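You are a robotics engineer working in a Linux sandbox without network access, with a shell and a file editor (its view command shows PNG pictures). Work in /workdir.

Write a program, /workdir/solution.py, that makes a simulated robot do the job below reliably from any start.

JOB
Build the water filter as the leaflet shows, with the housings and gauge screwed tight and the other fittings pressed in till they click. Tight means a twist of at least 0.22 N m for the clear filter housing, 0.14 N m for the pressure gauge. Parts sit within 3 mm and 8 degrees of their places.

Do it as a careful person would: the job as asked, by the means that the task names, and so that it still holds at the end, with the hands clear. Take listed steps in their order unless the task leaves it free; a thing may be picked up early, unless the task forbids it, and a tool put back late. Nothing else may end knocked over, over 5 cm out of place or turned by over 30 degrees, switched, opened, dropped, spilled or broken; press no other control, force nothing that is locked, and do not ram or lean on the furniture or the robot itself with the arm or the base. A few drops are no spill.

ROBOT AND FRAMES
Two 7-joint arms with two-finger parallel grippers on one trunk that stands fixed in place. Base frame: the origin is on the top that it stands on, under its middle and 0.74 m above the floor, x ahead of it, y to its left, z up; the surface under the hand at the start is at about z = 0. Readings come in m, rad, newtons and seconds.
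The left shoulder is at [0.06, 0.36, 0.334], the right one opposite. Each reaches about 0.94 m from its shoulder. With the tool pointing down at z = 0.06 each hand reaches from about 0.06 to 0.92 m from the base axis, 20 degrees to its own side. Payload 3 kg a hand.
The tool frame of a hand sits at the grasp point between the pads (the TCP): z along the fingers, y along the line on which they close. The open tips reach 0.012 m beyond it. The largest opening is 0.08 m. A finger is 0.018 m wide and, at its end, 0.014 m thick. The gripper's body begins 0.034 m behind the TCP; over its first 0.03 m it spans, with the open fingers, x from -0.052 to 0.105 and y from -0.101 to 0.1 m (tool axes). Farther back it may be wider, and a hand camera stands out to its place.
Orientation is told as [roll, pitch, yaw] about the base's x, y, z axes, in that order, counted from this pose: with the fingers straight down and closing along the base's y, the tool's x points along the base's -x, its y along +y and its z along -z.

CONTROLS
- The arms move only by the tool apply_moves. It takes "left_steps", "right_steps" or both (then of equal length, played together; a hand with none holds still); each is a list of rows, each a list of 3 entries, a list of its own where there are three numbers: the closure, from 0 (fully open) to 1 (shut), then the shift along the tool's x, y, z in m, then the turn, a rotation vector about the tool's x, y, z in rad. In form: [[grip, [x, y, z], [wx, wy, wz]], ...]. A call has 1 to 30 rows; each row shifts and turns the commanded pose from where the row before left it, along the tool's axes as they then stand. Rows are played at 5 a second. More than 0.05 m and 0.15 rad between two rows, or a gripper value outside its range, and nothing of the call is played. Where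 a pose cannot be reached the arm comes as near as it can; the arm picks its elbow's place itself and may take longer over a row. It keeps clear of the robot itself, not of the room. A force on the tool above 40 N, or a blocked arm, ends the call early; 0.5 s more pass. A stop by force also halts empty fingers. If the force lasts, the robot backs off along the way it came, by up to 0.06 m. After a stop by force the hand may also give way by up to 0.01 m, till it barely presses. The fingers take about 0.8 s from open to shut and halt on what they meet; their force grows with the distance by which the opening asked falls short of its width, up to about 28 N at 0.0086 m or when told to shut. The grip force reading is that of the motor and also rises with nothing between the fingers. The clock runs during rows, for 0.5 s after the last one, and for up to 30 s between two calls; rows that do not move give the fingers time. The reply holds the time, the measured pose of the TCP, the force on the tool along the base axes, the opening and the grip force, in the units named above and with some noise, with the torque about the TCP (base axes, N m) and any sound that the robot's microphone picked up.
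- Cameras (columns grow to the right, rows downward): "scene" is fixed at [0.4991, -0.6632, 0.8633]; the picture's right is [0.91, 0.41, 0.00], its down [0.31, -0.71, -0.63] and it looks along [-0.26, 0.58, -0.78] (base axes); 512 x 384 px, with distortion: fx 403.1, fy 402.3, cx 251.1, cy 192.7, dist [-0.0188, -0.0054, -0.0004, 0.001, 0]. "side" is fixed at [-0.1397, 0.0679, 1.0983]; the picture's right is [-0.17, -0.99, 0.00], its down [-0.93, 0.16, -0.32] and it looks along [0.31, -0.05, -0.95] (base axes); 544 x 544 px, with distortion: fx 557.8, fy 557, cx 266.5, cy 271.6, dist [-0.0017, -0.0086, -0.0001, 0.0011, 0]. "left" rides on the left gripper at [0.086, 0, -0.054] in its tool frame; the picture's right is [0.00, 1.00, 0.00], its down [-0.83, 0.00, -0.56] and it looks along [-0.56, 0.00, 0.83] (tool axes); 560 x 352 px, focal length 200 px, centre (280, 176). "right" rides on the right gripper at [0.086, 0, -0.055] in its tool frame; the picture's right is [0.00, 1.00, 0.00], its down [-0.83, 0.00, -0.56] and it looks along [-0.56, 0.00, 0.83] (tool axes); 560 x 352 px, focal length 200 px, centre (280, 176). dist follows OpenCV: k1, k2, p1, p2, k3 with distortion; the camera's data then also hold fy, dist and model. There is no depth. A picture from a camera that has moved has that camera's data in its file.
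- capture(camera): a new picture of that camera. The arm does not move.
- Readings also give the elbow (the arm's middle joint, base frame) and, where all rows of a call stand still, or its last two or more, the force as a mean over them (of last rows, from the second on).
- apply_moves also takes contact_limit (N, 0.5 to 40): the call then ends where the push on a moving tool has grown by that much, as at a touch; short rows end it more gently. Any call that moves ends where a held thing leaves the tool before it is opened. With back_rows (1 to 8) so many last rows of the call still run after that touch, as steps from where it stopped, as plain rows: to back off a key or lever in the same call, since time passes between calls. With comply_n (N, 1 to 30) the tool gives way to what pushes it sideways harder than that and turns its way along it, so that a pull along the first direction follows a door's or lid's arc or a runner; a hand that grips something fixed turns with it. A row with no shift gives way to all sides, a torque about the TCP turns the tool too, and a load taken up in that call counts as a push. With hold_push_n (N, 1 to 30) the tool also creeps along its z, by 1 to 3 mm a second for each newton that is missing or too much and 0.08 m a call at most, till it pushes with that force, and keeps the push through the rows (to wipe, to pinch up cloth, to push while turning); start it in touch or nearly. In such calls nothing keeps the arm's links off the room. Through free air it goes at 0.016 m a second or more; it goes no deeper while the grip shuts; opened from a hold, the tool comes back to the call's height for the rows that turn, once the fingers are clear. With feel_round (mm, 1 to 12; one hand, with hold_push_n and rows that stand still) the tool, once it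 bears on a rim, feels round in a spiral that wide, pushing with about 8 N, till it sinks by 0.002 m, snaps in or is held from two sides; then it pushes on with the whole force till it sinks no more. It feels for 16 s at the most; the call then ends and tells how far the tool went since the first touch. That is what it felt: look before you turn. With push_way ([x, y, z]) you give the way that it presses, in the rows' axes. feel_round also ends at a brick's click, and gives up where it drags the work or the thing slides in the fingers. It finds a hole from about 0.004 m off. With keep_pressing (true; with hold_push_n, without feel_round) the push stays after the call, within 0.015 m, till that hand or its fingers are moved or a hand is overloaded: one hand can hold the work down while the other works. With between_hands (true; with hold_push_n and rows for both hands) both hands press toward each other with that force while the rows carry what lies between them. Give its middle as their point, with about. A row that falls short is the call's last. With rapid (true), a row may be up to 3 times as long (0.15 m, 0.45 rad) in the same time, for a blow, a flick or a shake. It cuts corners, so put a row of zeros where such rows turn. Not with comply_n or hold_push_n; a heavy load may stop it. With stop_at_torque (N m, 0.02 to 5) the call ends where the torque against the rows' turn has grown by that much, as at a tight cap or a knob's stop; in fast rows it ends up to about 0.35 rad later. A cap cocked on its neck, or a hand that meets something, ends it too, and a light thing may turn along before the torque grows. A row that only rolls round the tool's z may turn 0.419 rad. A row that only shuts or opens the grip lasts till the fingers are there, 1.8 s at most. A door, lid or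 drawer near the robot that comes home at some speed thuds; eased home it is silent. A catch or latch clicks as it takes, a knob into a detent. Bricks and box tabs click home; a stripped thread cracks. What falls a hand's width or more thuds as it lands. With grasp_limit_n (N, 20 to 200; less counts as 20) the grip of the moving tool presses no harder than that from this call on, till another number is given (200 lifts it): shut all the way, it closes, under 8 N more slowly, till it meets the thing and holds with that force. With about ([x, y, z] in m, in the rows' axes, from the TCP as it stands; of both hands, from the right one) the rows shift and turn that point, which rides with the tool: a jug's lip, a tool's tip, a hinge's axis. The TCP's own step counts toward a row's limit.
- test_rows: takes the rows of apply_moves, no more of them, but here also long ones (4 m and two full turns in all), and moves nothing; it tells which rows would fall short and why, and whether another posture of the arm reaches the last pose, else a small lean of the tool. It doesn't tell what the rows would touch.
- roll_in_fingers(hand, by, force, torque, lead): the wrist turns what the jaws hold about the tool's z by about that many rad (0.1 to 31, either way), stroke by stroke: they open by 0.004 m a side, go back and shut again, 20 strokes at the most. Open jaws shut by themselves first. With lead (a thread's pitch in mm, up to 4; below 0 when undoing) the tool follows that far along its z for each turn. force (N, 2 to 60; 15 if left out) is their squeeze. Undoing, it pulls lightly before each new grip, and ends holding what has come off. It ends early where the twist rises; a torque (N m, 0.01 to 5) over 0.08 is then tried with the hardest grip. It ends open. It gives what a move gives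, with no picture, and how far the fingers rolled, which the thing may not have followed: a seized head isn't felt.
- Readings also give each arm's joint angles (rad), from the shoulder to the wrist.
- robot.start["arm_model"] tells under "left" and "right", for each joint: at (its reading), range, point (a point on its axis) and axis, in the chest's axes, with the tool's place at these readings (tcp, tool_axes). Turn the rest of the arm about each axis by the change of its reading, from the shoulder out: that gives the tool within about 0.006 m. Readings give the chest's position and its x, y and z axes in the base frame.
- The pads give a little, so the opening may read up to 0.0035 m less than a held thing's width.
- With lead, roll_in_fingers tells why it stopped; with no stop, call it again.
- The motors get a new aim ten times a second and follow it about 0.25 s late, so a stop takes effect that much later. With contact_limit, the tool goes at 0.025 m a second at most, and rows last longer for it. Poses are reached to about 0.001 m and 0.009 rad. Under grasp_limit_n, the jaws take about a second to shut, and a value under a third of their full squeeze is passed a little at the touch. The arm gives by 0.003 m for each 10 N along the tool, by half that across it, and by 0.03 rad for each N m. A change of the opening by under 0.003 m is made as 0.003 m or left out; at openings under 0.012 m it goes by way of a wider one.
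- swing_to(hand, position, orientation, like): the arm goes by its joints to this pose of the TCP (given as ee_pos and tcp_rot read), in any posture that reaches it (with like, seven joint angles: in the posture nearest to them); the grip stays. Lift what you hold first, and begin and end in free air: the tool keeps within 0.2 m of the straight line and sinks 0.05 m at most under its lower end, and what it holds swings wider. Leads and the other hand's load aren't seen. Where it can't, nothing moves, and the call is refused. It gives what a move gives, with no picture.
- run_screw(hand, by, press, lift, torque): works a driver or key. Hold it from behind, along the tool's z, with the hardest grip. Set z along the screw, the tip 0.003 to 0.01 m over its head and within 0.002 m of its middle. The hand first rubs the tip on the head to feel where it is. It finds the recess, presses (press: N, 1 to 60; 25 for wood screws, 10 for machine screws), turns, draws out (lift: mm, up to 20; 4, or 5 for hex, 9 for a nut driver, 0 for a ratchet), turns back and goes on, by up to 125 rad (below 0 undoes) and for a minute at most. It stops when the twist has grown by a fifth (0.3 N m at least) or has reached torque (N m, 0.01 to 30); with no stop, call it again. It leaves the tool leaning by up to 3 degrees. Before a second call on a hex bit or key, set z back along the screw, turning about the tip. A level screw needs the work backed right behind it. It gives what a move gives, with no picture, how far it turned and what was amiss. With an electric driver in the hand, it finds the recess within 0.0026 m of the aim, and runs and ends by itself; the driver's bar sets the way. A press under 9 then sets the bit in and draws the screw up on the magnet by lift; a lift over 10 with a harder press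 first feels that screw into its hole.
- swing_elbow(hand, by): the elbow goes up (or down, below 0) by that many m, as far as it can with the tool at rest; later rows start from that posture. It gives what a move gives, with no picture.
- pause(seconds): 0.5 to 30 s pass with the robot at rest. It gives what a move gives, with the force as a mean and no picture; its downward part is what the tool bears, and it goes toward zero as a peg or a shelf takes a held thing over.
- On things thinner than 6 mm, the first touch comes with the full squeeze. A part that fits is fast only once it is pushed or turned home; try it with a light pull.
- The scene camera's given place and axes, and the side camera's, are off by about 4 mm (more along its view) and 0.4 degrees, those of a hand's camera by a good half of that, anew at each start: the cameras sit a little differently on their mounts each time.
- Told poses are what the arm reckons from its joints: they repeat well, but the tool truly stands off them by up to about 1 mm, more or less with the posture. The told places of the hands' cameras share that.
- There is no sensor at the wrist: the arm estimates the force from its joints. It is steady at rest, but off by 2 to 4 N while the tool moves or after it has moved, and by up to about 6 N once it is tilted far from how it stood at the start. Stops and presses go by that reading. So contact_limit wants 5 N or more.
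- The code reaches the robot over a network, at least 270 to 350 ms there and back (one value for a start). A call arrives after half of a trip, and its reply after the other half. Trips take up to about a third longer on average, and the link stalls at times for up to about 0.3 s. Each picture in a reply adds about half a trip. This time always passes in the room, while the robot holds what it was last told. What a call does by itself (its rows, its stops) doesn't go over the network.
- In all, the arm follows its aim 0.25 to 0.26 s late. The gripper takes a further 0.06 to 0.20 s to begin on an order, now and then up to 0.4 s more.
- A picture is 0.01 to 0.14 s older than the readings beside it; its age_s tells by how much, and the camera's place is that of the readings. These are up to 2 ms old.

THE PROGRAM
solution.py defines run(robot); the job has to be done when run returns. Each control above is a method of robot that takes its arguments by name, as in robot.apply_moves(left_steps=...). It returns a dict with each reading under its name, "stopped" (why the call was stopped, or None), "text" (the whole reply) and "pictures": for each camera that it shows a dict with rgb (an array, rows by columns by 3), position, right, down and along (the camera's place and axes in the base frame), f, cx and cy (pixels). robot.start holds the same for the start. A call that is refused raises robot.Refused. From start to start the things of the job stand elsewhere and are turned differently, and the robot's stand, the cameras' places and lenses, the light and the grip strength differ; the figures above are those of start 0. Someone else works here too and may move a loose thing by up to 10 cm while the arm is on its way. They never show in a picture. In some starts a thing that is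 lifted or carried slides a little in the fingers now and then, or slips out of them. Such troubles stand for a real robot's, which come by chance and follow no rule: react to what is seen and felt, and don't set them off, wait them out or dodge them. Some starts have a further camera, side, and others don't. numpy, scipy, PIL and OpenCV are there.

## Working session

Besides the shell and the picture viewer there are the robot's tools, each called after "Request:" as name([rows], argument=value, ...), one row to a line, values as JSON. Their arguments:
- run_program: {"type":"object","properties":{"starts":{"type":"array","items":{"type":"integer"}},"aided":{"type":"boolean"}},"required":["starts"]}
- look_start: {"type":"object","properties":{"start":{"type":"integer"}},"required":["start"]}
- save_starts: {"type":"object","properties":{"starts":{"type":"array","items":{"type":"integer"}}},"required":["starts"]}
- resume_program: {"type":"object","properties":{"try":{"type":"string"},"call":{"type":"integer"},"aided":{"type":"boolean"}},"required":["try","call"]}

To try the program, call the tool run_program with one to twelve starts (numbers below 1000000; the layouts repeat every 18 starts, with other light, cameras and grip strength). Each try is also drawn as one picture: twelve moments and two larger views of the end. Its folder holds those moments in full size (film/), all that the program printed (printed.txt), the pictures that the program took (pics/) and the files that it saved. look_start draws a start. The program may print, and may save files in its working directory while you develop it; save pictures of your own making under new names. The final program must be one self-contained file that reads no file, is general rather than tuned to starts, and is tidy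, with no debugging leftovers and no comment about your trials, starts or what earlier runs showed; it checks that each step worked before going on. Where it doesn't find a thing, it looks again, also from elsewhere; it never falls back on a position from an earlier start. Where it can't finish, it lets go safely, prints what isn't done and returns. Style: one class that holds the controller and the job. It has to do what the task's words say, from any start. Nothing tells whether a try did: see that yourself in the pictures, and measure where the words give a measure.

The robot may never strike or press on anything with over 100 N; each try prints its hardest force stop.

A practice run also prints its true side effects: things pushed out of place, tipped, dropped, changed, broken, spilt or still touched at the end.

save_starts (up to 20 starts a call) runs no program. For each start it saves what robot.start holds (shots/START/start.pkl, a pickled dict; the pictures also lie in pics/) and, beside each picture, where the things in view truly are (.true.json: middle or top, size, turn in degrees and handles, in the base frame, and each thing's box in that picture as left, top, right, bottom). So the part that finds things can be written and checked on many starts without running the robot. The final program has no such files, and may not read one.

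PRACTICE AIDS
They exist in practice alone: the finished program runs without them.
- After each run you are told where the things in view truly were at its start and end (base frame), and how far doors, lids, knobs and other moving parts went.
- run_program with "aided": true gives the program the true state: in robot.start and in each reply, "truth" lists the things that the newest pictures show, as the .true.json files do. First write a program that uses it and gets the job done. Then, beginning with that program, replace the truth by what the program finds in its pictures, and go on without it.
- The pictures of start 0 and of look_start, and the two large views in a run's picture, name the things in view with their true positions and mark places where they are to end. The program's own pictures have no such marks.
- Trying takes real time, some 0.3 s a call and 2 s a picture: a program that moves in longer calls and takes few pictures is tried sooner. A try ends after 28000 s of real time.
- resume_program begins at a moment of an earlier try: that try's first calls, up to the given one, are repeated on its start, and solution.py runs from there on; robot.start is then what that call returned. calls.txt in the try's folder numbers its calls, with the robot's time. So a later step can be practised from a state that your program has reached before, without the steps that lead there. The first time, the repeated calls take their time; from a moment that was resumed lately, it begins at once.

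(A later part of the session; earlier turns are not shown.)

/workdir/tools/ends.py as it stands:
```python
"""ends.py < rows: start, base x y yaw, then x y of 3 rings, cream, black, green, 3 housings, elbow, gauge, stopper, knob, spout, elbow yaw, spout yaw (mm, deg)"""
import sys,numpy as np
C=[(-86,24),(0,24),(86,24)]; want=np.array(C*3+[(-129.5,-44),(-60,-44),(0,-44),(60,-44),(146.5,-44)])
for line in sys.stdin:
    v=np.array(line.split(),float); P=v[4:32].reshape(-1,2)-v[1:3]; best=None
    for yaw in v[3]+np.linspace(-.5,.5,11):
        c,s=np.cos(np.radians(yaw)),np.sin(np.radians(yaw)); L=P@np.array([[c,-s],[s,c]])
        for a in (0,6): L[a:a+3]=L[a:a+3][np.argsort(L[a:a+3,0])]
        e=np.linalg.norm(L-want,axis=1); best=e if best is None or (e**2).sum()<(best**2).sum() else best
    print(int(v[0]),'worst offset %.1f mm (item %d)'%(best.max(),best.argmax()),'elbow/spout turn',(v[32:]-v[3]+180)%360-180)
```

Request:
run_program(starts=[248,249,250,251,252,253,254,255,256,257])

```text
start 248: the program ran to its end; ended at 1130 s after 507 calls; force stops 0; side effects: none; picture: runs/039_start248/film.png
truly, at the start (base frame, m): filter base middle [0.324, -0.014, 0.029], turned -159.0 degrees; orange sealing ring middle [0.28, 0.359, 0.017], turned -90.0 degrees; cream sediment filter middle [0.263, -0.447, 0.054], turned 52.0 degrees; orange sealing ring middle [0.28, 0.275, 0.017], turned -90.0 degrees; black carbon filter middle [0.48, -0.317, 0.054], turned 149.0 degrees; orange sealing ring middle [0.28, 0.191, 0.017], turned -90.0 degrees; green mineral filter middle [0.396, -0.315, 0.054], turned 4.0 degrees; clear filter housing middle [0.45, 0.469, 0.028], turned -177.0 degrees; clear filter housing middle [0.37, 0.156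, 0.064], turned 6.0 degrees; clear filter housing middle [0.472, 0.182, 0.064], turned -38.0 degrees; white inlet elbow middle [0.496, 0.289, 0.012], turned 54.0 degrees; pressure gauge middle [0.248, -0.309, 0.025], turned -67.0 degrees; red flush stopper middle [0.4, 0.293, 0.021], turned -93.0 degrees; blue flow knob middle [0.227, -0.215, 0.015], turned -152.0 degrees; steel filter spout middle [0.453, -0.407, 0.089], turned -90.0 degrees; water filter leaflet middle [0.638, -0.036, 0.133], turned -89.0 degrees
truly, at the end (base frame, m): filter base middle [0.324, -0.014, 0.029], turned -159.0 degrees; orange sealing ring middle [0.252, -0.068, 0.036], turned 150.0 degrees; cream sediment filter middle [0.413, -0.006, 0.083], turned 127.0 degrees; orange sealing ring middle [0.413, -0.006, 0.036], turned -108.0 degrees; black carbon filter middle [0.333, -0.036, 0.083], turned 179.0 degrees; orange sealing ring middle [0.332, -0.037, 0.036], turned 158.0 degrees; green mineral filter middle [0.252, -0.068, 0.083], turned -25.0 degrees; clear filter housing middle [0.252, -0.067, 0.094], turned 37.0 degrees; clear filter housing middle [0.332, -0.036, 0.094], turned -16.0 degrees; clear filter housing middle [0.413, -0.006, 0.094], turned -61.0 degrees; white inlet elbow middle [0.429, 0.073, 0.055], turned -158.0 degrees; pressure gauge middle [0.364, 0.048, 0.053], turned -44.0 degrees; red flush stopper middle [0.308, 0.027, 0.048], turned 57.0 degrees; blue flow knob middle [0.252, 0.006, 0.051], turned -22.0 degrees; steel filter spout middle [0.171, -0.025, 0.115], turned -159.0 degrees
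The housing stands a twist of 0.46 N m.
The housing stands a twist of 0.45 N m.
The housing step is planned anew: the housing is not where it was.
The housing stands a twist of 0.46 N m.
The gauge step is planned anew: the gauge is not where it was.
The gauge stands a twist of 0.36 N m.

start 249: the program ran to its end; ended at 1150 s after 515 calls; force stops 1, the hardest at 40 N; side effects: none; picture: runs/039_start249/film.png
truly, at the start (base frame, m): filter base middle [0.306, -0.054, 0.029], turned 9.0 degrees; orange sealing ring middle [0.23, 0.359, 0.017], turned -90.0 degrees; cream sediment filter middle [0.341, -0.397, 0.054], turned 90.0 degrees; orange sealing ring middle [0.23, 0.275, 0.017], turned -90.0 degrees; black carbon filter middle [0.394, -0.25, 0.054], turned 26.0 degrees; orange sealing ring middle [0.23, 0.191, 0.017], turned -90.0 degrees; green mineral filter middle [0.434, -0.323, 0.054], turned -136.0 degrees; clear filter housing middle [0.476, 0.446, 0.028], turned 138.0 degrees; clear filter housing middle [0.508, 0.31, 0.028], turned 90.0 degrees; clear filter housing middle [0.422, 0.185, 0.064], turned -20.0 degrees; white inlet elbow middle [0.379, 0.33, 0.016], turned 45.0 degrees; pressure gauge middle [0.217, -0.313, 0.025], turned -60.0 degrees; red flush stopper middle [0.319, 0.188, 0.021], turned 120.0 degrees; blue flow knob middle [0.227, -0.191, 0.011], turned -122.0 degrees; steel filter spout middle [0.403, -0.425, 0.089], turned -92.0 degrees; water filter leaflet middle [0.59, -0.069, 0.133], turned -89.0 degrees
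truly, at the end (base frame, m): filter base middle [0.305, -0.052, 0.029], turned 9.0 degrees; orange sealing ring middle [0.386, -0.015, 0.036], turned -53.0 degrees; cream sediment filter middle [0.216, -0.043, 0.083], turned -90.0 degrees; orange sealing ring middle [0.301, -0.029, 0.036], turned -49.0 degrees; black carbon filter middle [0.301, -0.028, 0.083], turned -18.0 degrees; orange sealing ring middle [0.217, -0.043, 0.036], turned -77.0 degrees; green mineral filter middle [0.386, -0.014, 0.083], turned -121.0 degrees; clear filter housing middle [0.301, -0.029, 0.094], turned 173.0 degrees; clear filter housing middle [0.386, -0.015, 0.094], turned -174.0 degrees; clear filter housing middle [0.216, -0.042, 0.094], turned -59.0 degrees; white inlet elbow middle [0.184, -0.117, 0.055], turned 10.0 degrees; pressure gauge middle [0.253, -0.105, 0.053], turned -135.0 degrees; red flush stopper middle [0.312, -0.096, 0.048], turned 89.0 degrees; blue flow knob middle [0.371, -0.086, 0.051], turned -137.0 degrees; steel filter spout middle [0.457, -0.071, 0.115], turned 11.0 degrees
The housing step is planned anew: the housing is not where it was.
The housing stands a twist of 0.58 N m.
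The housing step is planned anew: the housing is not where it was.
The housing stands a twist of 0.53 N m.
The housing step is planned anew: the housing is not where it was.
The housing stands a twist of 0.60 N m.
The gauge stands a twist of 0.89 N m.

start 250: the program ran to its end; ended at 1262 s after 601 calls; force stops 0; side effects: none; picture: runs/039_start250/film.png
truly, at the start (base frame, m): filter base middle [0.382, 0.109, 0.029], turned 93.0 degrees; orange sealing ring middle [0.277, 0.499, 0.017], turned -89.0 degrees; cream sediment filter middle [0.321, -0.251, 0.054], turned 132.0 degrees; orange sealing ring middle [0.279, 0.415, 0.017], turned -89.0 degrees; black carbon filter middle [0.429, -0.165, 0.054], turned -118.0 degrees; orange sealing ring middle [0.281, 0.331, 0.017], turned -89.0 degrees; green mineral filter middle [0.402, -0.247, 0.054], turned 56.0 degrees; clear filter housing middle [0.467, 0.503, 0.064], turned 79.0 degrees; clear filter housing middle [0.444, 0.418, 0.064], turned -89.0 degrees; clear filter housing middle [0.446, 0.332, 0.064], turned -89.0 degrees; white inlet elbow middle [0.356, 0.519, 0.016], turned 125.0 degrees; pressure gauge middle [0.259, -0.116, 0.017], turned -8.0 degrees; red flush stopper middle [0.394, 0.343, 0.021], turned -145.0 degrees; blue flow knob middle [0.271, -0.186, 0.019], turned -127.0 degrees; steel filter spout middle [0.481, -0.289, 0.089], turned -90.0 degrees; water filter leaflet middle [0.635, 0.072, 0.133], turned -92.0 degrees
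truly, at the end (base frame, m): filter base middle [0.382, 0.109, 0.029], turned 93.0 degrees; orange sealing ring middle [0.362, 0.022, 0.036], turned 131.0 degrees; cream sediment filter middle [0.363, 0.021, 0.083], turned -47.0 degrees; orange sealing ring middle [0.352, 0.194, 0.036], turned -90.0 degrees; black carbon filter middle [0.358, 0.108, 0.083], turned -88.0 degrees; orange sealing ring middle [0.358, 0.108, 0.036], turned 8.0 degrees; green mineral filter middle [0.353, 0.194, 0.083], turned 143.0 degrees; clear filter housing middle [0.363, 0.022, 0.094], turned 12.0 degrees; clear filter housing middle [0.358, 0.108, 0.094], turned -143.0 degrees; clear filter housing middle [0.353, 0.194, 0.094], turned 121.0 degrees; white inlet elbow middle [0.434, -0.017, 0.055], turned 95.0 degrees; pressure gauge middle [0.429, 0.052, 0.053], turned 7.0 degrees; red flush stopper middle [0.426, 0.112, 0.048], turned -145.0 degrees; blue flow knob middle [0.422, 0.172, 0.051], turned -97.0 degrees; steel filter spout middle [0.417, 0.259, 0.115], turned 93.0 degrees
The ring step is planned anew: the ring needs another stance.
The housing stands a twist of 0.44 N m.
The housing stands a twist of 0.49 N m.
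The housing step is planned anew: the housing slipped out of the fingers.
The housing step is planned anew: the housing slipped out of the fingers.
The housing step is planned anew: the housing did not go in.
The housing step is planned anew: the housing did not go in.
The housing step is planned anew: the housing did not go in.
The housing stands a twist of 0.76 N m.
The elbow step is planned anew: the elbow needs another stance.
The gauge stands a twist of 0.72 N m.

start 251: the program ran to its end; ended at 1081 s after 484 calls; force stops 1, the hardest at 40 N; side effects: none; picture: runs/039_start251/film.png
truly, at the start (base frame, m): filter base middle [0.328, 0.042, 0.029], turned -28.0 degrees; orange sealing ring middle [0.262, 0.463, 0.017], turned -86.0 degrees; cream sediment filter middle [0.444, -0.201, 0.054], turned 109.0 degrees; orange sealing ring middle [0.268, 0.379, 0.017], turned -86.0 degrees; black carbon filter middle [0.361, -0.247, 0.054], turned 25.0 degrees; orange sealing ring middle [0.273, 0.295, 0.017], turned -86.0 degrees; green mineral filter middle [0.274, -0.323, 0.054], turned -108.0 degrees; clear filter housing middle [0.428, 0.495, 0.064], turned -70.0 degrees; clear filter housing middle [0.544, 0.409, 0.028], turned -85.0 degrees; clear filter housing middle [0.403, 0.181, 0.028], turned 176.0 degrees; white inlet elbow middle [0.346, 0.517, 0.013], turned -81.0 degrees; pressure gauge middle [0.27, -0.197, 0.025], turned 91.0 degrees; red flush stopper middle [0.349, 0.392, 0.021], turned -72.0 degrees; blue flow knob middle [0.273, -0.129, 0.019], turned -35.0 degrees; steel filter spout middle [0.46, -0.315, 0.089], turned -91.0 degrees; water filter leaflet middle [0.617, 0.132, 0.133], turned -90.0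 degrees
truly, at the end (base frame, m): filter base middle [0.329, 0.042, 0.029], turned -28.0 degrees; orange sealing ring middle [0.34, 0.063, 0.036], turned -147.0 degrees; cream sediment filter middle [0.264, 0.104, 0.083], turned 154.0 degrees; orange sealing ring middle [0.417, 0.023, 0.036], turned -23.0 degrees; black carbon filter middle [0.34, 0.063, 0.083], turned 11.0 degrees; orange sealing ring middle [0.265, 0.103, 0.036], turned -180.0 degrees; green mineral filter middle [0.417, 0.023, 0.083], turned -167.0 degrees; clear filter housing middle [0.264, 0.103, 0.094], turned -136.0 degrees; clear filter housing middle [0.416, 0.023, 0.094], turned 75.0 degrees; clear filter housing middle [0.34, 0.063, 0.094], turned -164.0 degrees; white inlet elbow middle [0.194, 0.063, 0.055], turned -29.0 degrees; pressure gauge middle [0.255, 0.031, 0.053], turned -28.0 degrees; red flush stopper middle [0.308, 0.003, 0.048], turned -146.0 degrees; blue flow knob middle [0.362, -0.025, 0.051], turned -95.0 degrees; steel filter spout middle [0.439, -0.065, 0.115], turned -26.0 degrees
The housing stands a twist of 0.51 N m.
The housing stands a twist of 0.64 N m.
The housing stands a twist of 0.62 N m.
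The elbow step is planned anew: the elbow needs another stance.
The gauge stands a twist of 0.83 N m.

start 252: the program ran to its end; ended at 1216 s after 564 calls; force stops 2, the hardest at 40 N; side effects: none; picture: runs/039_start252/film.png
truly, at the start (base frame, m): filter base middle [0.212, -0.034, 0.029], turned -5.0 degrees; orange sealing ring middle [0.178, 0.362, 0.017], turned -87.0 degrees; cream sediment filter middle [0.305, -0.43, 0.054], turned 100.0 degrees; orange sealing ring middle [0.182, 0.278, 0.017], turned -87.0 degrees; black carbon filter middle [0.386, -0.33, 0.054], turned -176.0 degrees; orange sealing ring middle [0.187, 0.194, 0.017], turned -87.0 degrees; green mineral filter middle [0.257, -0.269, 0.054], turned 101.0 degrees; clear filter housing middle [0.342, 0.373, 0.064], turned -87.0 degrees; clear filter housing middle [0.347, 0.288, 0.064], turned -87.0 degrees; clear filter housing middle [0.322, 0.189, 0.064], turned -165.0 degrees; white inlet elbow middle [0.284, 0.368, 0.016], turned 63.0 degrees; pressure gauge middle [0.214, -0.356, 0.022], turned -127.0 degrees; red flush stopper middle [0.233, 0.298, 0.021], turned 48.0 degrees; blue flow knob middle [0.204, -0.182, 0.015], turned 157.0 degrees; steel filter spout middle [0.368, -0.409, 0.089], turned -90.0 degrees; water filter leaflet middle [0.522, -0.062, 0.133], turned -90.0 degrees
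truly, at the end (base frame, m): filter base middle [0.212, -0.034, 0.029], turned -6.0 degrees; orange sealing ring middle [0.3, -0.019, 0.036], turned -26.0 degrees; cream sediment filter middle [0.129, -0.002, 0.083], turned -110.0 degrees; orange sealing ring middle [0.214, -0.011, 0.036], turned 42.0 degrees; black carbon filter middle [0.215, -0.011, 0.083], turned -147.0 degrees; orange sealing ring middle [0.128, -0.002, 0.036], turned 33.0 degrees; green mineral filter middle [0.3, -0.019, 0.083], turned 56.0 degrees; clear filter housing middle [0.3, -0.019, 0.094], turned -153.0 degrees; clear filter housing middle [0.214, -0.011, 0.094], turned -140.0 degrees; clear filter housing middle [0.129, -0.002, 0.094], turned -159.0 degrees; white inlet elbow middle [0.079, -0.065, 0.055], turned -7.0 degrees; pressure gauge middle [0.148, -0.072, 0.053], turned 88.0 degrees; red flush stopper middle [0.207, -0.078, 0.048], turned -56.0 degrees; blue flow knob middle [0.267, -0.084, 0.051], turned -139.0 degrees; steel filter spout middle [0.354, -0.093, 0.115], turned -5.0 degrees
The ring step is planned anew: the ring needs another stance.
The ring step is planned anew: the ring needs another stance.
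The ring step is planned anew: the ring needs another stance.
The ring step is planned anew: the ring is not where it was.
The ring step is planned anew: the ring needs another stance.
The ring step is planned anew: the ring needs another stance.
The housing stands a twist of 0.62 N m.
The housing stands a twist of 0.50 N m.
The housing stands a twist of 0.42 N m.
The gauge stands a twist of 0.90 N m.
The knob step is planned anew: the arm did not get through.

start 253: the program ran to its end; ended at 964 s after 448 calls; force stops 0; side effects: none; picture: runs/039_start253/film.png
truly, at the start (base frame, m): filter base middle [0.325, 0.104, 0.029], turned -4.0 degrees; orange sealing ring middle [0.275, 0.515, 0.017], turned -94.0 degrees; cream sediment filter middle [0.483, -0.013, 0.02], turned -11.0 degrees; orange sealing ring middle [0.269, 0.431, 0.017], turned -94.0 degrees; black carbon filter middle [0.396, -0.26, 0.054], turned 72.0 degrees; orange sealing ring middle [0.263, 0.347, 0.017], turned -94.0 degrees; green mineral filter middle [0.253, -0.287, 0.054], turned -46.0 degrees; clear filter housing middle [0.44, 0.505, 0.064], turned -94.0 degrees; clear filter housing middle [0.353, 0.225, 0.039], turned 151.0 degrees; clear filter housing middle [0.443, 0.297, 0.064], turned -121.0 degrees; white inlet elbow middle [0.383, 0.533, 0.016], turned 30.0 degrees; pressure gauge middle [0.263, -0.181, 0.025], turned -85.0 degrees; red flush stopper middle [0.367, 0.411, 0.021], turned -142.0 degrees; blue flow knob middle [0.278, -0.064, 0.019], turned 44.0 degrees; steel filter spout middle [0.456, -0.276, 0.089], turned -96.0 degrees; water filter leaflet middle [0.614, 0.182, 0.133], turned -93.0 degrees
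truly, at the end (base frame, m): filter base middle [0.325, 0.104, 0.029], turned -4.0 degrees; orange sealing ring middle [0.24, 0.133, 0.036], turned 131.0 degrees; cream sediment filter middle [0.241, 0.133, 0.083], turned -105.0 degrees; orange sealing ring middle [0.326, 0.128, 0.036], turned -122.0 degrees; black carbon filter middle [0.326, 0.128, 0.083], turned -92.0 degrees; orange sealing ring middle [0.411, 0.122, 0.036], turned -61.0 degrees; green mineral filter middle [0.412, 0.121, 0.083], turned -61.0 degrees; clear filter housing middle [0.24, 0.134, 0.094], turned -164.0 degrees; clear filter housing middle [0.412, 0.122, 0.094], turned -60.0 degrees; clear filter housing middle [0.326, 0.128, 0.094], turned -160.0 degrees; white inlet elbow middle [0.192, 0.069, 0.055], turned -5.0 degrees; pressure gauge middle [0.262, 0.064, 0.053], turned -160.0 degrees; red flush stopper middle [0.322, 0.06, 0.048], turned 129.0 degrees; blue flow knob middle [0.381, 0.056, 0.051], turned 44.0 degrees; steel filter spout middle [0.468, 0.05, 0.115], turned -4.0 degrees
The housing stands a twist of 0.65 N m.
The housing stands a twist of 0.44 N m.
The housing stands a twist of 0.46 N m.
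The gauge stands a twist of 0.92 N m.

start 254: the program ran to its end; ended at 1230 s after 580 calls; force stops 0; side effects: none; picture: runs/039_start254/film.png
truly, at the start (base frame, m): filter base middle [0.338, 0.046, 0.029], turned 11.0 degrees; orange sealing ring middle [0.265, 0.405, 0.017], turned -92.0 degrees; cream sediment filter middle [0.43, -0.192, 0.054], turned -107.0 degrees; orange sealing ring middle [0.263, 0.321, 0.017], turned -92.0 degrees; black carbon filter middle [0.374, -0.394, 0.054], turned -171.0 degrees; orange sealing ring middle [0.26, 0.237, 0.017], turned -92.0 degrees; green mineral filter middle [0.338, -0.331, 0.054], turned 43.0 degrees; clear filter housing middle [0.446, 0.514, 0.028], turned 179.0 degrees; clear filter housing middle [0.362, 0.51, 0.028], turned 91.0 degrees; clear filter housing middle [0.464, 0.225, 0.064], turned -13.0 degrees; white inlet elbow middle [0.374, 0.38, 0.016], turned 38.0 degrees; pressure gauge middle [0.248, -0.292, 0.025], turned -15.0 degrees; red flush stopper middle [0.338, 0.233, 0.021], turned -172.0 degrees; blue flow knob middle [0.271, -0.165, 0.019], turned -92.0 degrees; steel filter spout middle [0.457, -0.361, 0.089], turned -90.0 degrees; water filter leaflet middle [0.634, 0.06, 0.133], turned -93.0 degrees
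truly, at the end (base frame, m): filter base middle [0.338, 0.046, 0.029], turned 11.0 degrees; orange sealing ring middle [0.417, 0.087, 0.036], turned -24.0 degrees; cream sediment filter middle [0.249, 0.054, 0.083], turned -63.0 degrees; orange sealing ring middle [0.333, 0.07, 0.036], turned -66.0 degrees; black carbon filter middle [0.333, 0.069, 0.083], turned -7.0 degrees; orange sealing ring middle [0.249, 0.054, 0.036], turned -62.0 degrees; green mineral filter middle [0.417, 0.086, 0.083], turned -3.0 degrees; clear filter housing middle [0.333, 0.07, 0.094], turned 171.0 degrees; clear filter housing middle [0.418, 0.086, 0.094], turned -84.0 degrees; clear filter housing middle [0.249, 0.054, 0.094], turned -20.0 degrees; white inlet elbow middle [0.219, -0.021, 0.055], turned 10.0 degrees; pressure gauge middle [0.287, -0.008, 0.053], turned -76.0 degrees; red flush stopper middle [0.346, 0.003, 0.048], turned 98.0 degrees; blue flow knob middle [0.405, 0.015, 0.051], turned -122.0 degrees; steel filter spout middle [0.491, 0.032, 0.115], turned 12.0 degrees
The housing stands a twist of 0.49 N m.
The housing step is planned anew: the housing is not where it was.
The housing step is planned anew: the housing is not where it was.
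The housing stands a twist of 0.66 N m.
The housing step is planned anew: the housing is not where it was.
The housing stands a twist of 0.60 N m.
The gauge stands a twist of 0.48 N m.

start 255: the program ran to its end; ended at 1025 s after 444 calls; force stops 1, the hardest at 40 N; side effects: none; picture: runs/039_start255/film.png
truly, at the start (base frame, m): filter base middle [0.286, 0.072, 0.029], turned -81.0 degrees; orange sealing ring middle [0.28, 0.459, 0.017], turned -90.0 degrees; cream sediment filter middle [0.452, -0.175, 0.054], turned 69.0 degrees; orange sealing ring middle [0.28, 0.375, 0.017], turned -90.0 degrees; black carbon filter middle [0.362, -0.286, 0.054], turned 142.0 degrees; orange sealing ring middle [0.28, 0.291, 0.017], turned -90.0 degrees; green mineral filter middle [0.331, -0.357, 0.054], turned -20.0 degrees; clear filter housing middle [0.547, 0.512, 0.028], turned 116.0 degrees; clear filter housing middle [0.445, 0.375, 0.064], turned -90.0 degrees; clear filter housing middle [0.388, 0.099, 0.028], turned -165.0 degrees; white inlet elbow middle [0.362, 0.488, 0.016], turned -49.0 degrees; pressure gauge middle [0.255, -0.213, 0.025], turned 63.0 degrees; red flush stopper middle [0.385, 0.357, 0.021], turned -100.0 degrees; blue flow knob middle [0.256, -0.133, 0.019], turned 123.0 degrees; steel filter spout middle [0.457, -0.311, 0.089], turned -90.0 degrees; water filter leaflet middle [0.636, 0.065, 0.133], turned -88.0 degrees
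truly, at the end (base frame, m): filter base middle [0.285, 0.073, 0.029], turned -81.0 degrees; orange sealing ring middle [0.296, 0.162, 0.036], turned 60.0 degrees; cream sediment filter middle [0.296, 0.162, 0.083], turned 113.0 degrees; orange sealing ring middle [0.322, -0.009, 0.036], turned -9.0 degrees; black carbon filter middle [0.309, 0.076, 0.083], turned -173.0 degrees; orange sealing ring middle [0.309, 0.076, 0.036], turned -68.0 degrees; green mineral filter middle [0.322, -0.009, 0.083], turned -95.0 degrees; clear filter housing middle [0.309, 0.076, 0.094], turned -59.0 degrees; clear filter housing middle [0.296, 0.161, 0.094], turned -144.0 degrees; clear filter housing middle [0.322, -0.009, 0.094], turned 77.0 degrees; white inlet elbow middle [0.223, 0.194, 0.055], turned -81.0 degrees; pressure gauge middle [0.233, 0.125, 0.053], turned -147.0 degrees; red flush stopper middle [0.242, 0.066, 0.048], turned 110.0 degrees; blue flow knob middle [0.251, 0.007, 0.051], turned 33.0 degrees; steel filter spout middle [0.263, -0.079, 0.115], turned -82.0 degrees
The housing stands a twist of 0.53 N m.
The housing stands a twist of 0.45 N m.
The housing stands a twist of 0.48 N m.
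The gauge stands a twist of 0.77 N m.

start 256: the program ran to its end; ended at 985 s after 443 calls; force stops 0; side effects: none; picture: runs/039_start256/film.png
truly, at the start (base frame, m): filter base middle [0.274, 0.03, 0.029], turned -2.0 degrees; orange sealing ring middle [0.23, 0.409, 0.017], turned -90.0 degrees; cream sediment filter middle [0.265, -0.383, 0.054], turned 116.0 degrees; orange sealing ring middle [0.23, 0.325, 0.017], turned -90.0 degrees; black carbon filter middle [0.302, -0.297, 0.054], turned -60.0 degrees; orange sealing ring middle [0.23, 0.241, 0.017], turned -90.0 degrees; green mineral filter middle [0.411, -0.242, 0.054], turned -167.0 degrees; clear filter housing middle [0.45, 0.508, 0.028], turned 147.0 degrees; clear filter housing middle [0.395, 0.325, 0.064], turned -90.0 degrees; clear filter housing middle [0.429, 0.23, 0.064], turned -95.0 degrees; white inlet elbow middle [0.333, 0.45, 0.016], turned -87.0 degrees; pressure gauge middle [0.21, -0.271, 0.025], turned -32.0 degrees; red flush stopper middle [0.327, 0.327, 0.021], turned 138.0 degrees; blue flow knob middle [0.183, -0.17, 0.016], turned -162.0 degrees; steel filter spout middle [0.407, -0.361, 0.089], turned -90.0 degrees; water filter leaflet middle [0.582, 0.004, 0.133], turned -92.0 degrees
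truly, at the end (base frame, m): filter base middle [0.272, 0.03, 0.029], turned -1.0 degrees; orange sealing ring middle [0.359, 0.051, 0.036], turned -176.0 degrees; cream sediment filter middle [0.188, 0.056, 0.083], turned 41.0 degrees; orange sealing ring middle [0.272, 0.053, 0.036], turned -48.0 degrees; black carbon filter middle [0.273, 0.053, 0.083], turned -105.0 degrees; orange sealing ring middle [0.187, 0.055, 0.036], turned 60.0 degrees; green mineral filter middle [0.359, 0.051, 0.083], turned 164.0 degrees; clear filter housing middle [0.359, 0.052, 0.094], turned 179.0 degrees; clear filter housing middle [0.273, 0.054, 0.094], turned -157.0 degrees; clear filter housing middle [0.187, 0.056, 0.094], turned -88.0 degrees; white inlet elbow middle [0.142, -0.011, 0.055], turned -2.0 degrees; pressure gauge middle [0.211, -0.013, 0.053], turned -107.0 degrees; red flush stopper middle [0.271, -0.014, 0.048], turned 63.0 degrees; blue flow knob middle [0.331, -0.016, 0.051], turned 120.0 degrees; steel filter spout middle [0.418, -0.017, 0.115], turned 0.0 degrees
The housing stands a twist of 0.64 N m.
The housing stands a twist of 0.58 N m.
The housing stands a twist of 0.66 N m.
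The gauge stands a twist of 0.83 N m.

start 257: the program ran to its end; ended at 1157 s after 546 calls; force stops 0; side effects: none; picture: runs/039_start257/film.png
truly, at the start (base frame, m): filter base middle [0.285, -0.001, 0.029], turned 14.0 degrees; orange sealing ring middle [0.287, 0.406, 0.017], turned -90.0 degrees; cream sediment filter middle [0.326, -0.467, 0.02], turned 95.0 degrees; orange sealing ring middle [0.288, 0.322, 0.017], turned -90.0 degrees; black carbon filter middle [0.414, -0.204, 0.054], turned 128.0 degrees; orange sealing ring middle [0.288, 0.238, 0.017], turned -90.0 degrees; green mineral filter middle [0.403, -0.291, 0.054], turned -92.0 degrees; clear filter housing middle [0.464, 0.366, 0.064], turned 22.0 degrees; clear filter housing middle [0.567, 0.282, 0.028], turned -1.0 degrees; clear filter housing middle [0.527, 0.114, 0.028], turned -163.0 degrees; white inlet elbow middle [0.354, 0.219, 0.016], turned 58.0 degrees; pressure gauge middle [0.23, -0.22, 0.017], turned -19.0 degrees; red flush stopper middle [0.394, 0.334, 0.021], turned 173.0 degrees; blue flow knob middle [0.279, -0.148, 0.016], turned -98.0 degrees; steel filter spout middle [0.452, -0.364, 0.089], turned -92.0 degrees; water filter leaflet middle [0.644, -0.01, 0.133], turned -90.0 degrees
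truly, at the end (base frame, m): filter base middle [0.284, -0.002, 0.029], turned 15.0 degrees; orange sealing ring middle [0.277, 0.021, 0.036], turned 138.0 degrees; cream sediment filter middle [0.195, -0.001, 0.083], turned -164.0 degrees; orange sealing ring middle [0.36, 0.043, 0.036], turned -120.0 degrees; black carbon filter middle [0.278, 0.021, 0.083], turned 114.0 degrees; orange sealing ring middle [0.194, -0.001, 0.036], turned -88.0 degrees; green mineral filter middle [0.36, 0.044, 0.083], turned -121.0 degrees; clear filter housing middle [0.195, -0.002, 0.094], turned -44.0 degrees; clear filter housing middle [0.278, 0.021, 0.094], turned 54.0 degrees; clear filter housing middle [0.361, 0.044, 0.094], turned -5.0 degrees; white inlet elbow middle [0.171, -0.079, 0.055], turned 15.0 degrees; pressure gauge middle [0.238, -0.06, 0.053], turned -109.0 degrees; red flush stopper middle [0.296, -0.044, 0.048], turned 112.0 degrees; blue flow knob middle [0.354, -0.028, 0.051], turned -55.0 degrees; steel filter spout middle [0.438, -0.005, 0.115], turned 16.0 degrees
The housing stands a twist of 0.52 N m.
The housing stands a twist of 0.47 N m.
The housing step is planned anew: the housing is not where it was.
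The housing step is planned anew: the housing is not where it was.
The housing stands a twist of 0.57 N m.
The gauge stands a twist of 0.69 N m.
```

```bash
cd /workdir/tools; python ends.py <<'E'
248 324 -14 -159 252 -68 413 -6 332 -37 413 -6 333 -36 252 -68 252 -67 332 -36 413 -6 429 73 364 48 308 27 252 6 171 -25 -158 -159
249 305 -52 9 386 -15 301 -29 217 -43 216 -43 301 -28 386 -14 301 -29 386 -15 216 -42 184 -117 253 -105 312 -96 371 -86 457 -71 10 11
250 382 109 93 362 22 352 194 358 108 363 21 358 108 353 194 363 22 358 108 353 194 434 -17 429 52 426 112 422 172 417 259 95 93
251 329 42 -28 340 63 417 23 265 103 264 104 340 63 417 23 264 103 416 23 340 63 194 63 255 31 308 3 362 -25 439 -65 -29 -26
252 212 -34 -6 300 -19 214 -11 128 -2 129 -2 215 -11 300 -19 300 -19 214 -11 129 -2 79 -65 148 -72 207 -78 267 -84 354 -93 -7 -5
253 325 104 -4 240 133 326 128 411 122 241 133 326 128 412 121 240 134 412 122 326 128 192 69 262 64 322 60 381 56 468 50 -5 -4
254 338 46 11 417 87 333 70 249 54 249 54 333 69 417 86 333 70 418 86 249 54 219 -21 287 -8 346 3 405 15 491 32 10 12
255 285 73 -81 296 162 322 -9 309 76 296 162 309 76 322 -9 309 76 296 161 322 -9 223 194 233 125 242 66 251 7 263 -79 -81 -82
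256 272 30 -1 359 51 272 53 187 55 188 56 273 53 359 51 359 52 273 54 187 56 142 -11 211 -13 271 -14 331 -16 418 -17 -2 0
257 284 -2 15 277 21 360 43 194 -1 195 -1 278 21 360 44 195 -2 278 21 361 44 171 -79 238 -60 296 -44 354 -28 438 -5 15 16
239 281 -2 15 357 45 274 22 192 -1 192 -1 276 21 358 43 192 -1 275 22 358 44 168 -78 235 -60 293 -44 351 -28 435 -5 16 16
E
cd ..; cmp solution.py runs/039_start250/solution.py && echo "solution.py is the tested file"; grep -c "^class " solution.py; grep -n -i "truth\|pickle\|open(\|imwrite\|debug\|start [0-9]\|trial" solution.py; grep -n "print(" solution.py
```

```text
248 worst offset 0.9 mm (item 2) elbow/spout turn [1. 0.]
249 worst offset 1.0 mm (item 0) elbow/spout turn [1. 2.]
250 worst offset 1.2 mm (item 0) elbow/spout turn [2. 0.]
251 worst offset 1.0 mm (item 0) elbow/spout turn [-1.  2.]
252 worst offset 1.1 mm (item 4) elbow/spout turn [-1.  1.]
253 worst offset 1.4 mm (item 2) elbow/spout turn [-1.  0.]
254 worst offset 1.5 mm (item 13) elbow/spout turn [-1.  1.]
255 worst offset 1.0 mm (item 9) elbow/spout turn [ 0. -1.]
256 worst offset 1.4 mm (item 3) elbow/spout turn [-1.  1.]
257 worst offset 1.2 mm (item 13) elbow/spout turn [0. 1.]
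239 worst offset 1.3 mm (item 4) elbow/spout turn [1. 1.]
solution.py is the tested file
1
2430:                print(f"The {part.kind} stands a twist of {twist:.2f} N m.")
2534:                print(f"The {step.kind} step is planned anew: {error}.")
2551:                print(f"The {arm.name} arm is not clear yet: {error}.")
2558:            print(f"Not done: {', '.join(step.kind for step in self.steps if not step.done)} ({reason}).")
```

View /workdir/runs/039_start250/film.png

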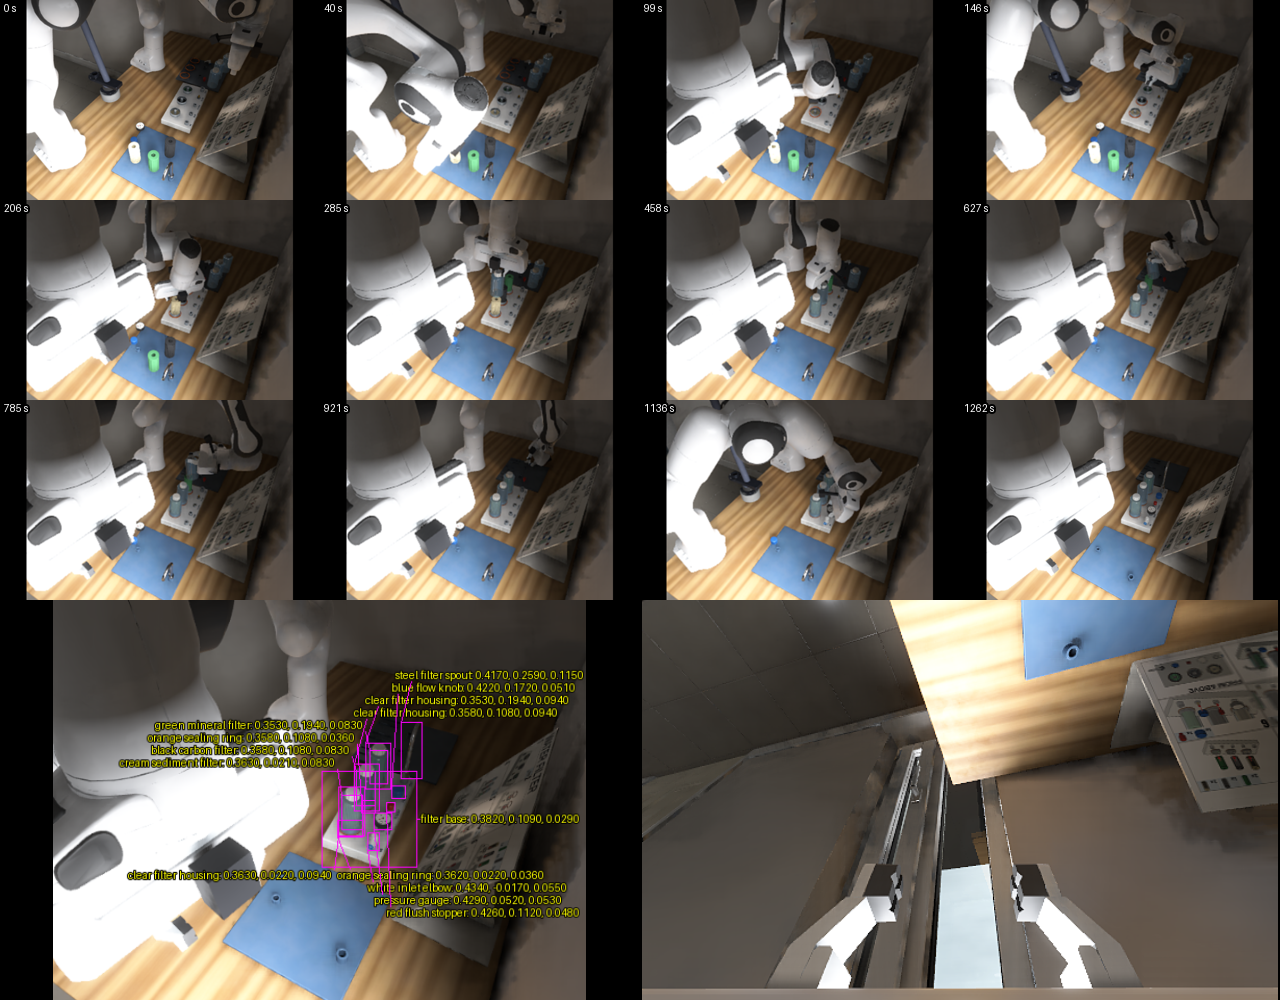

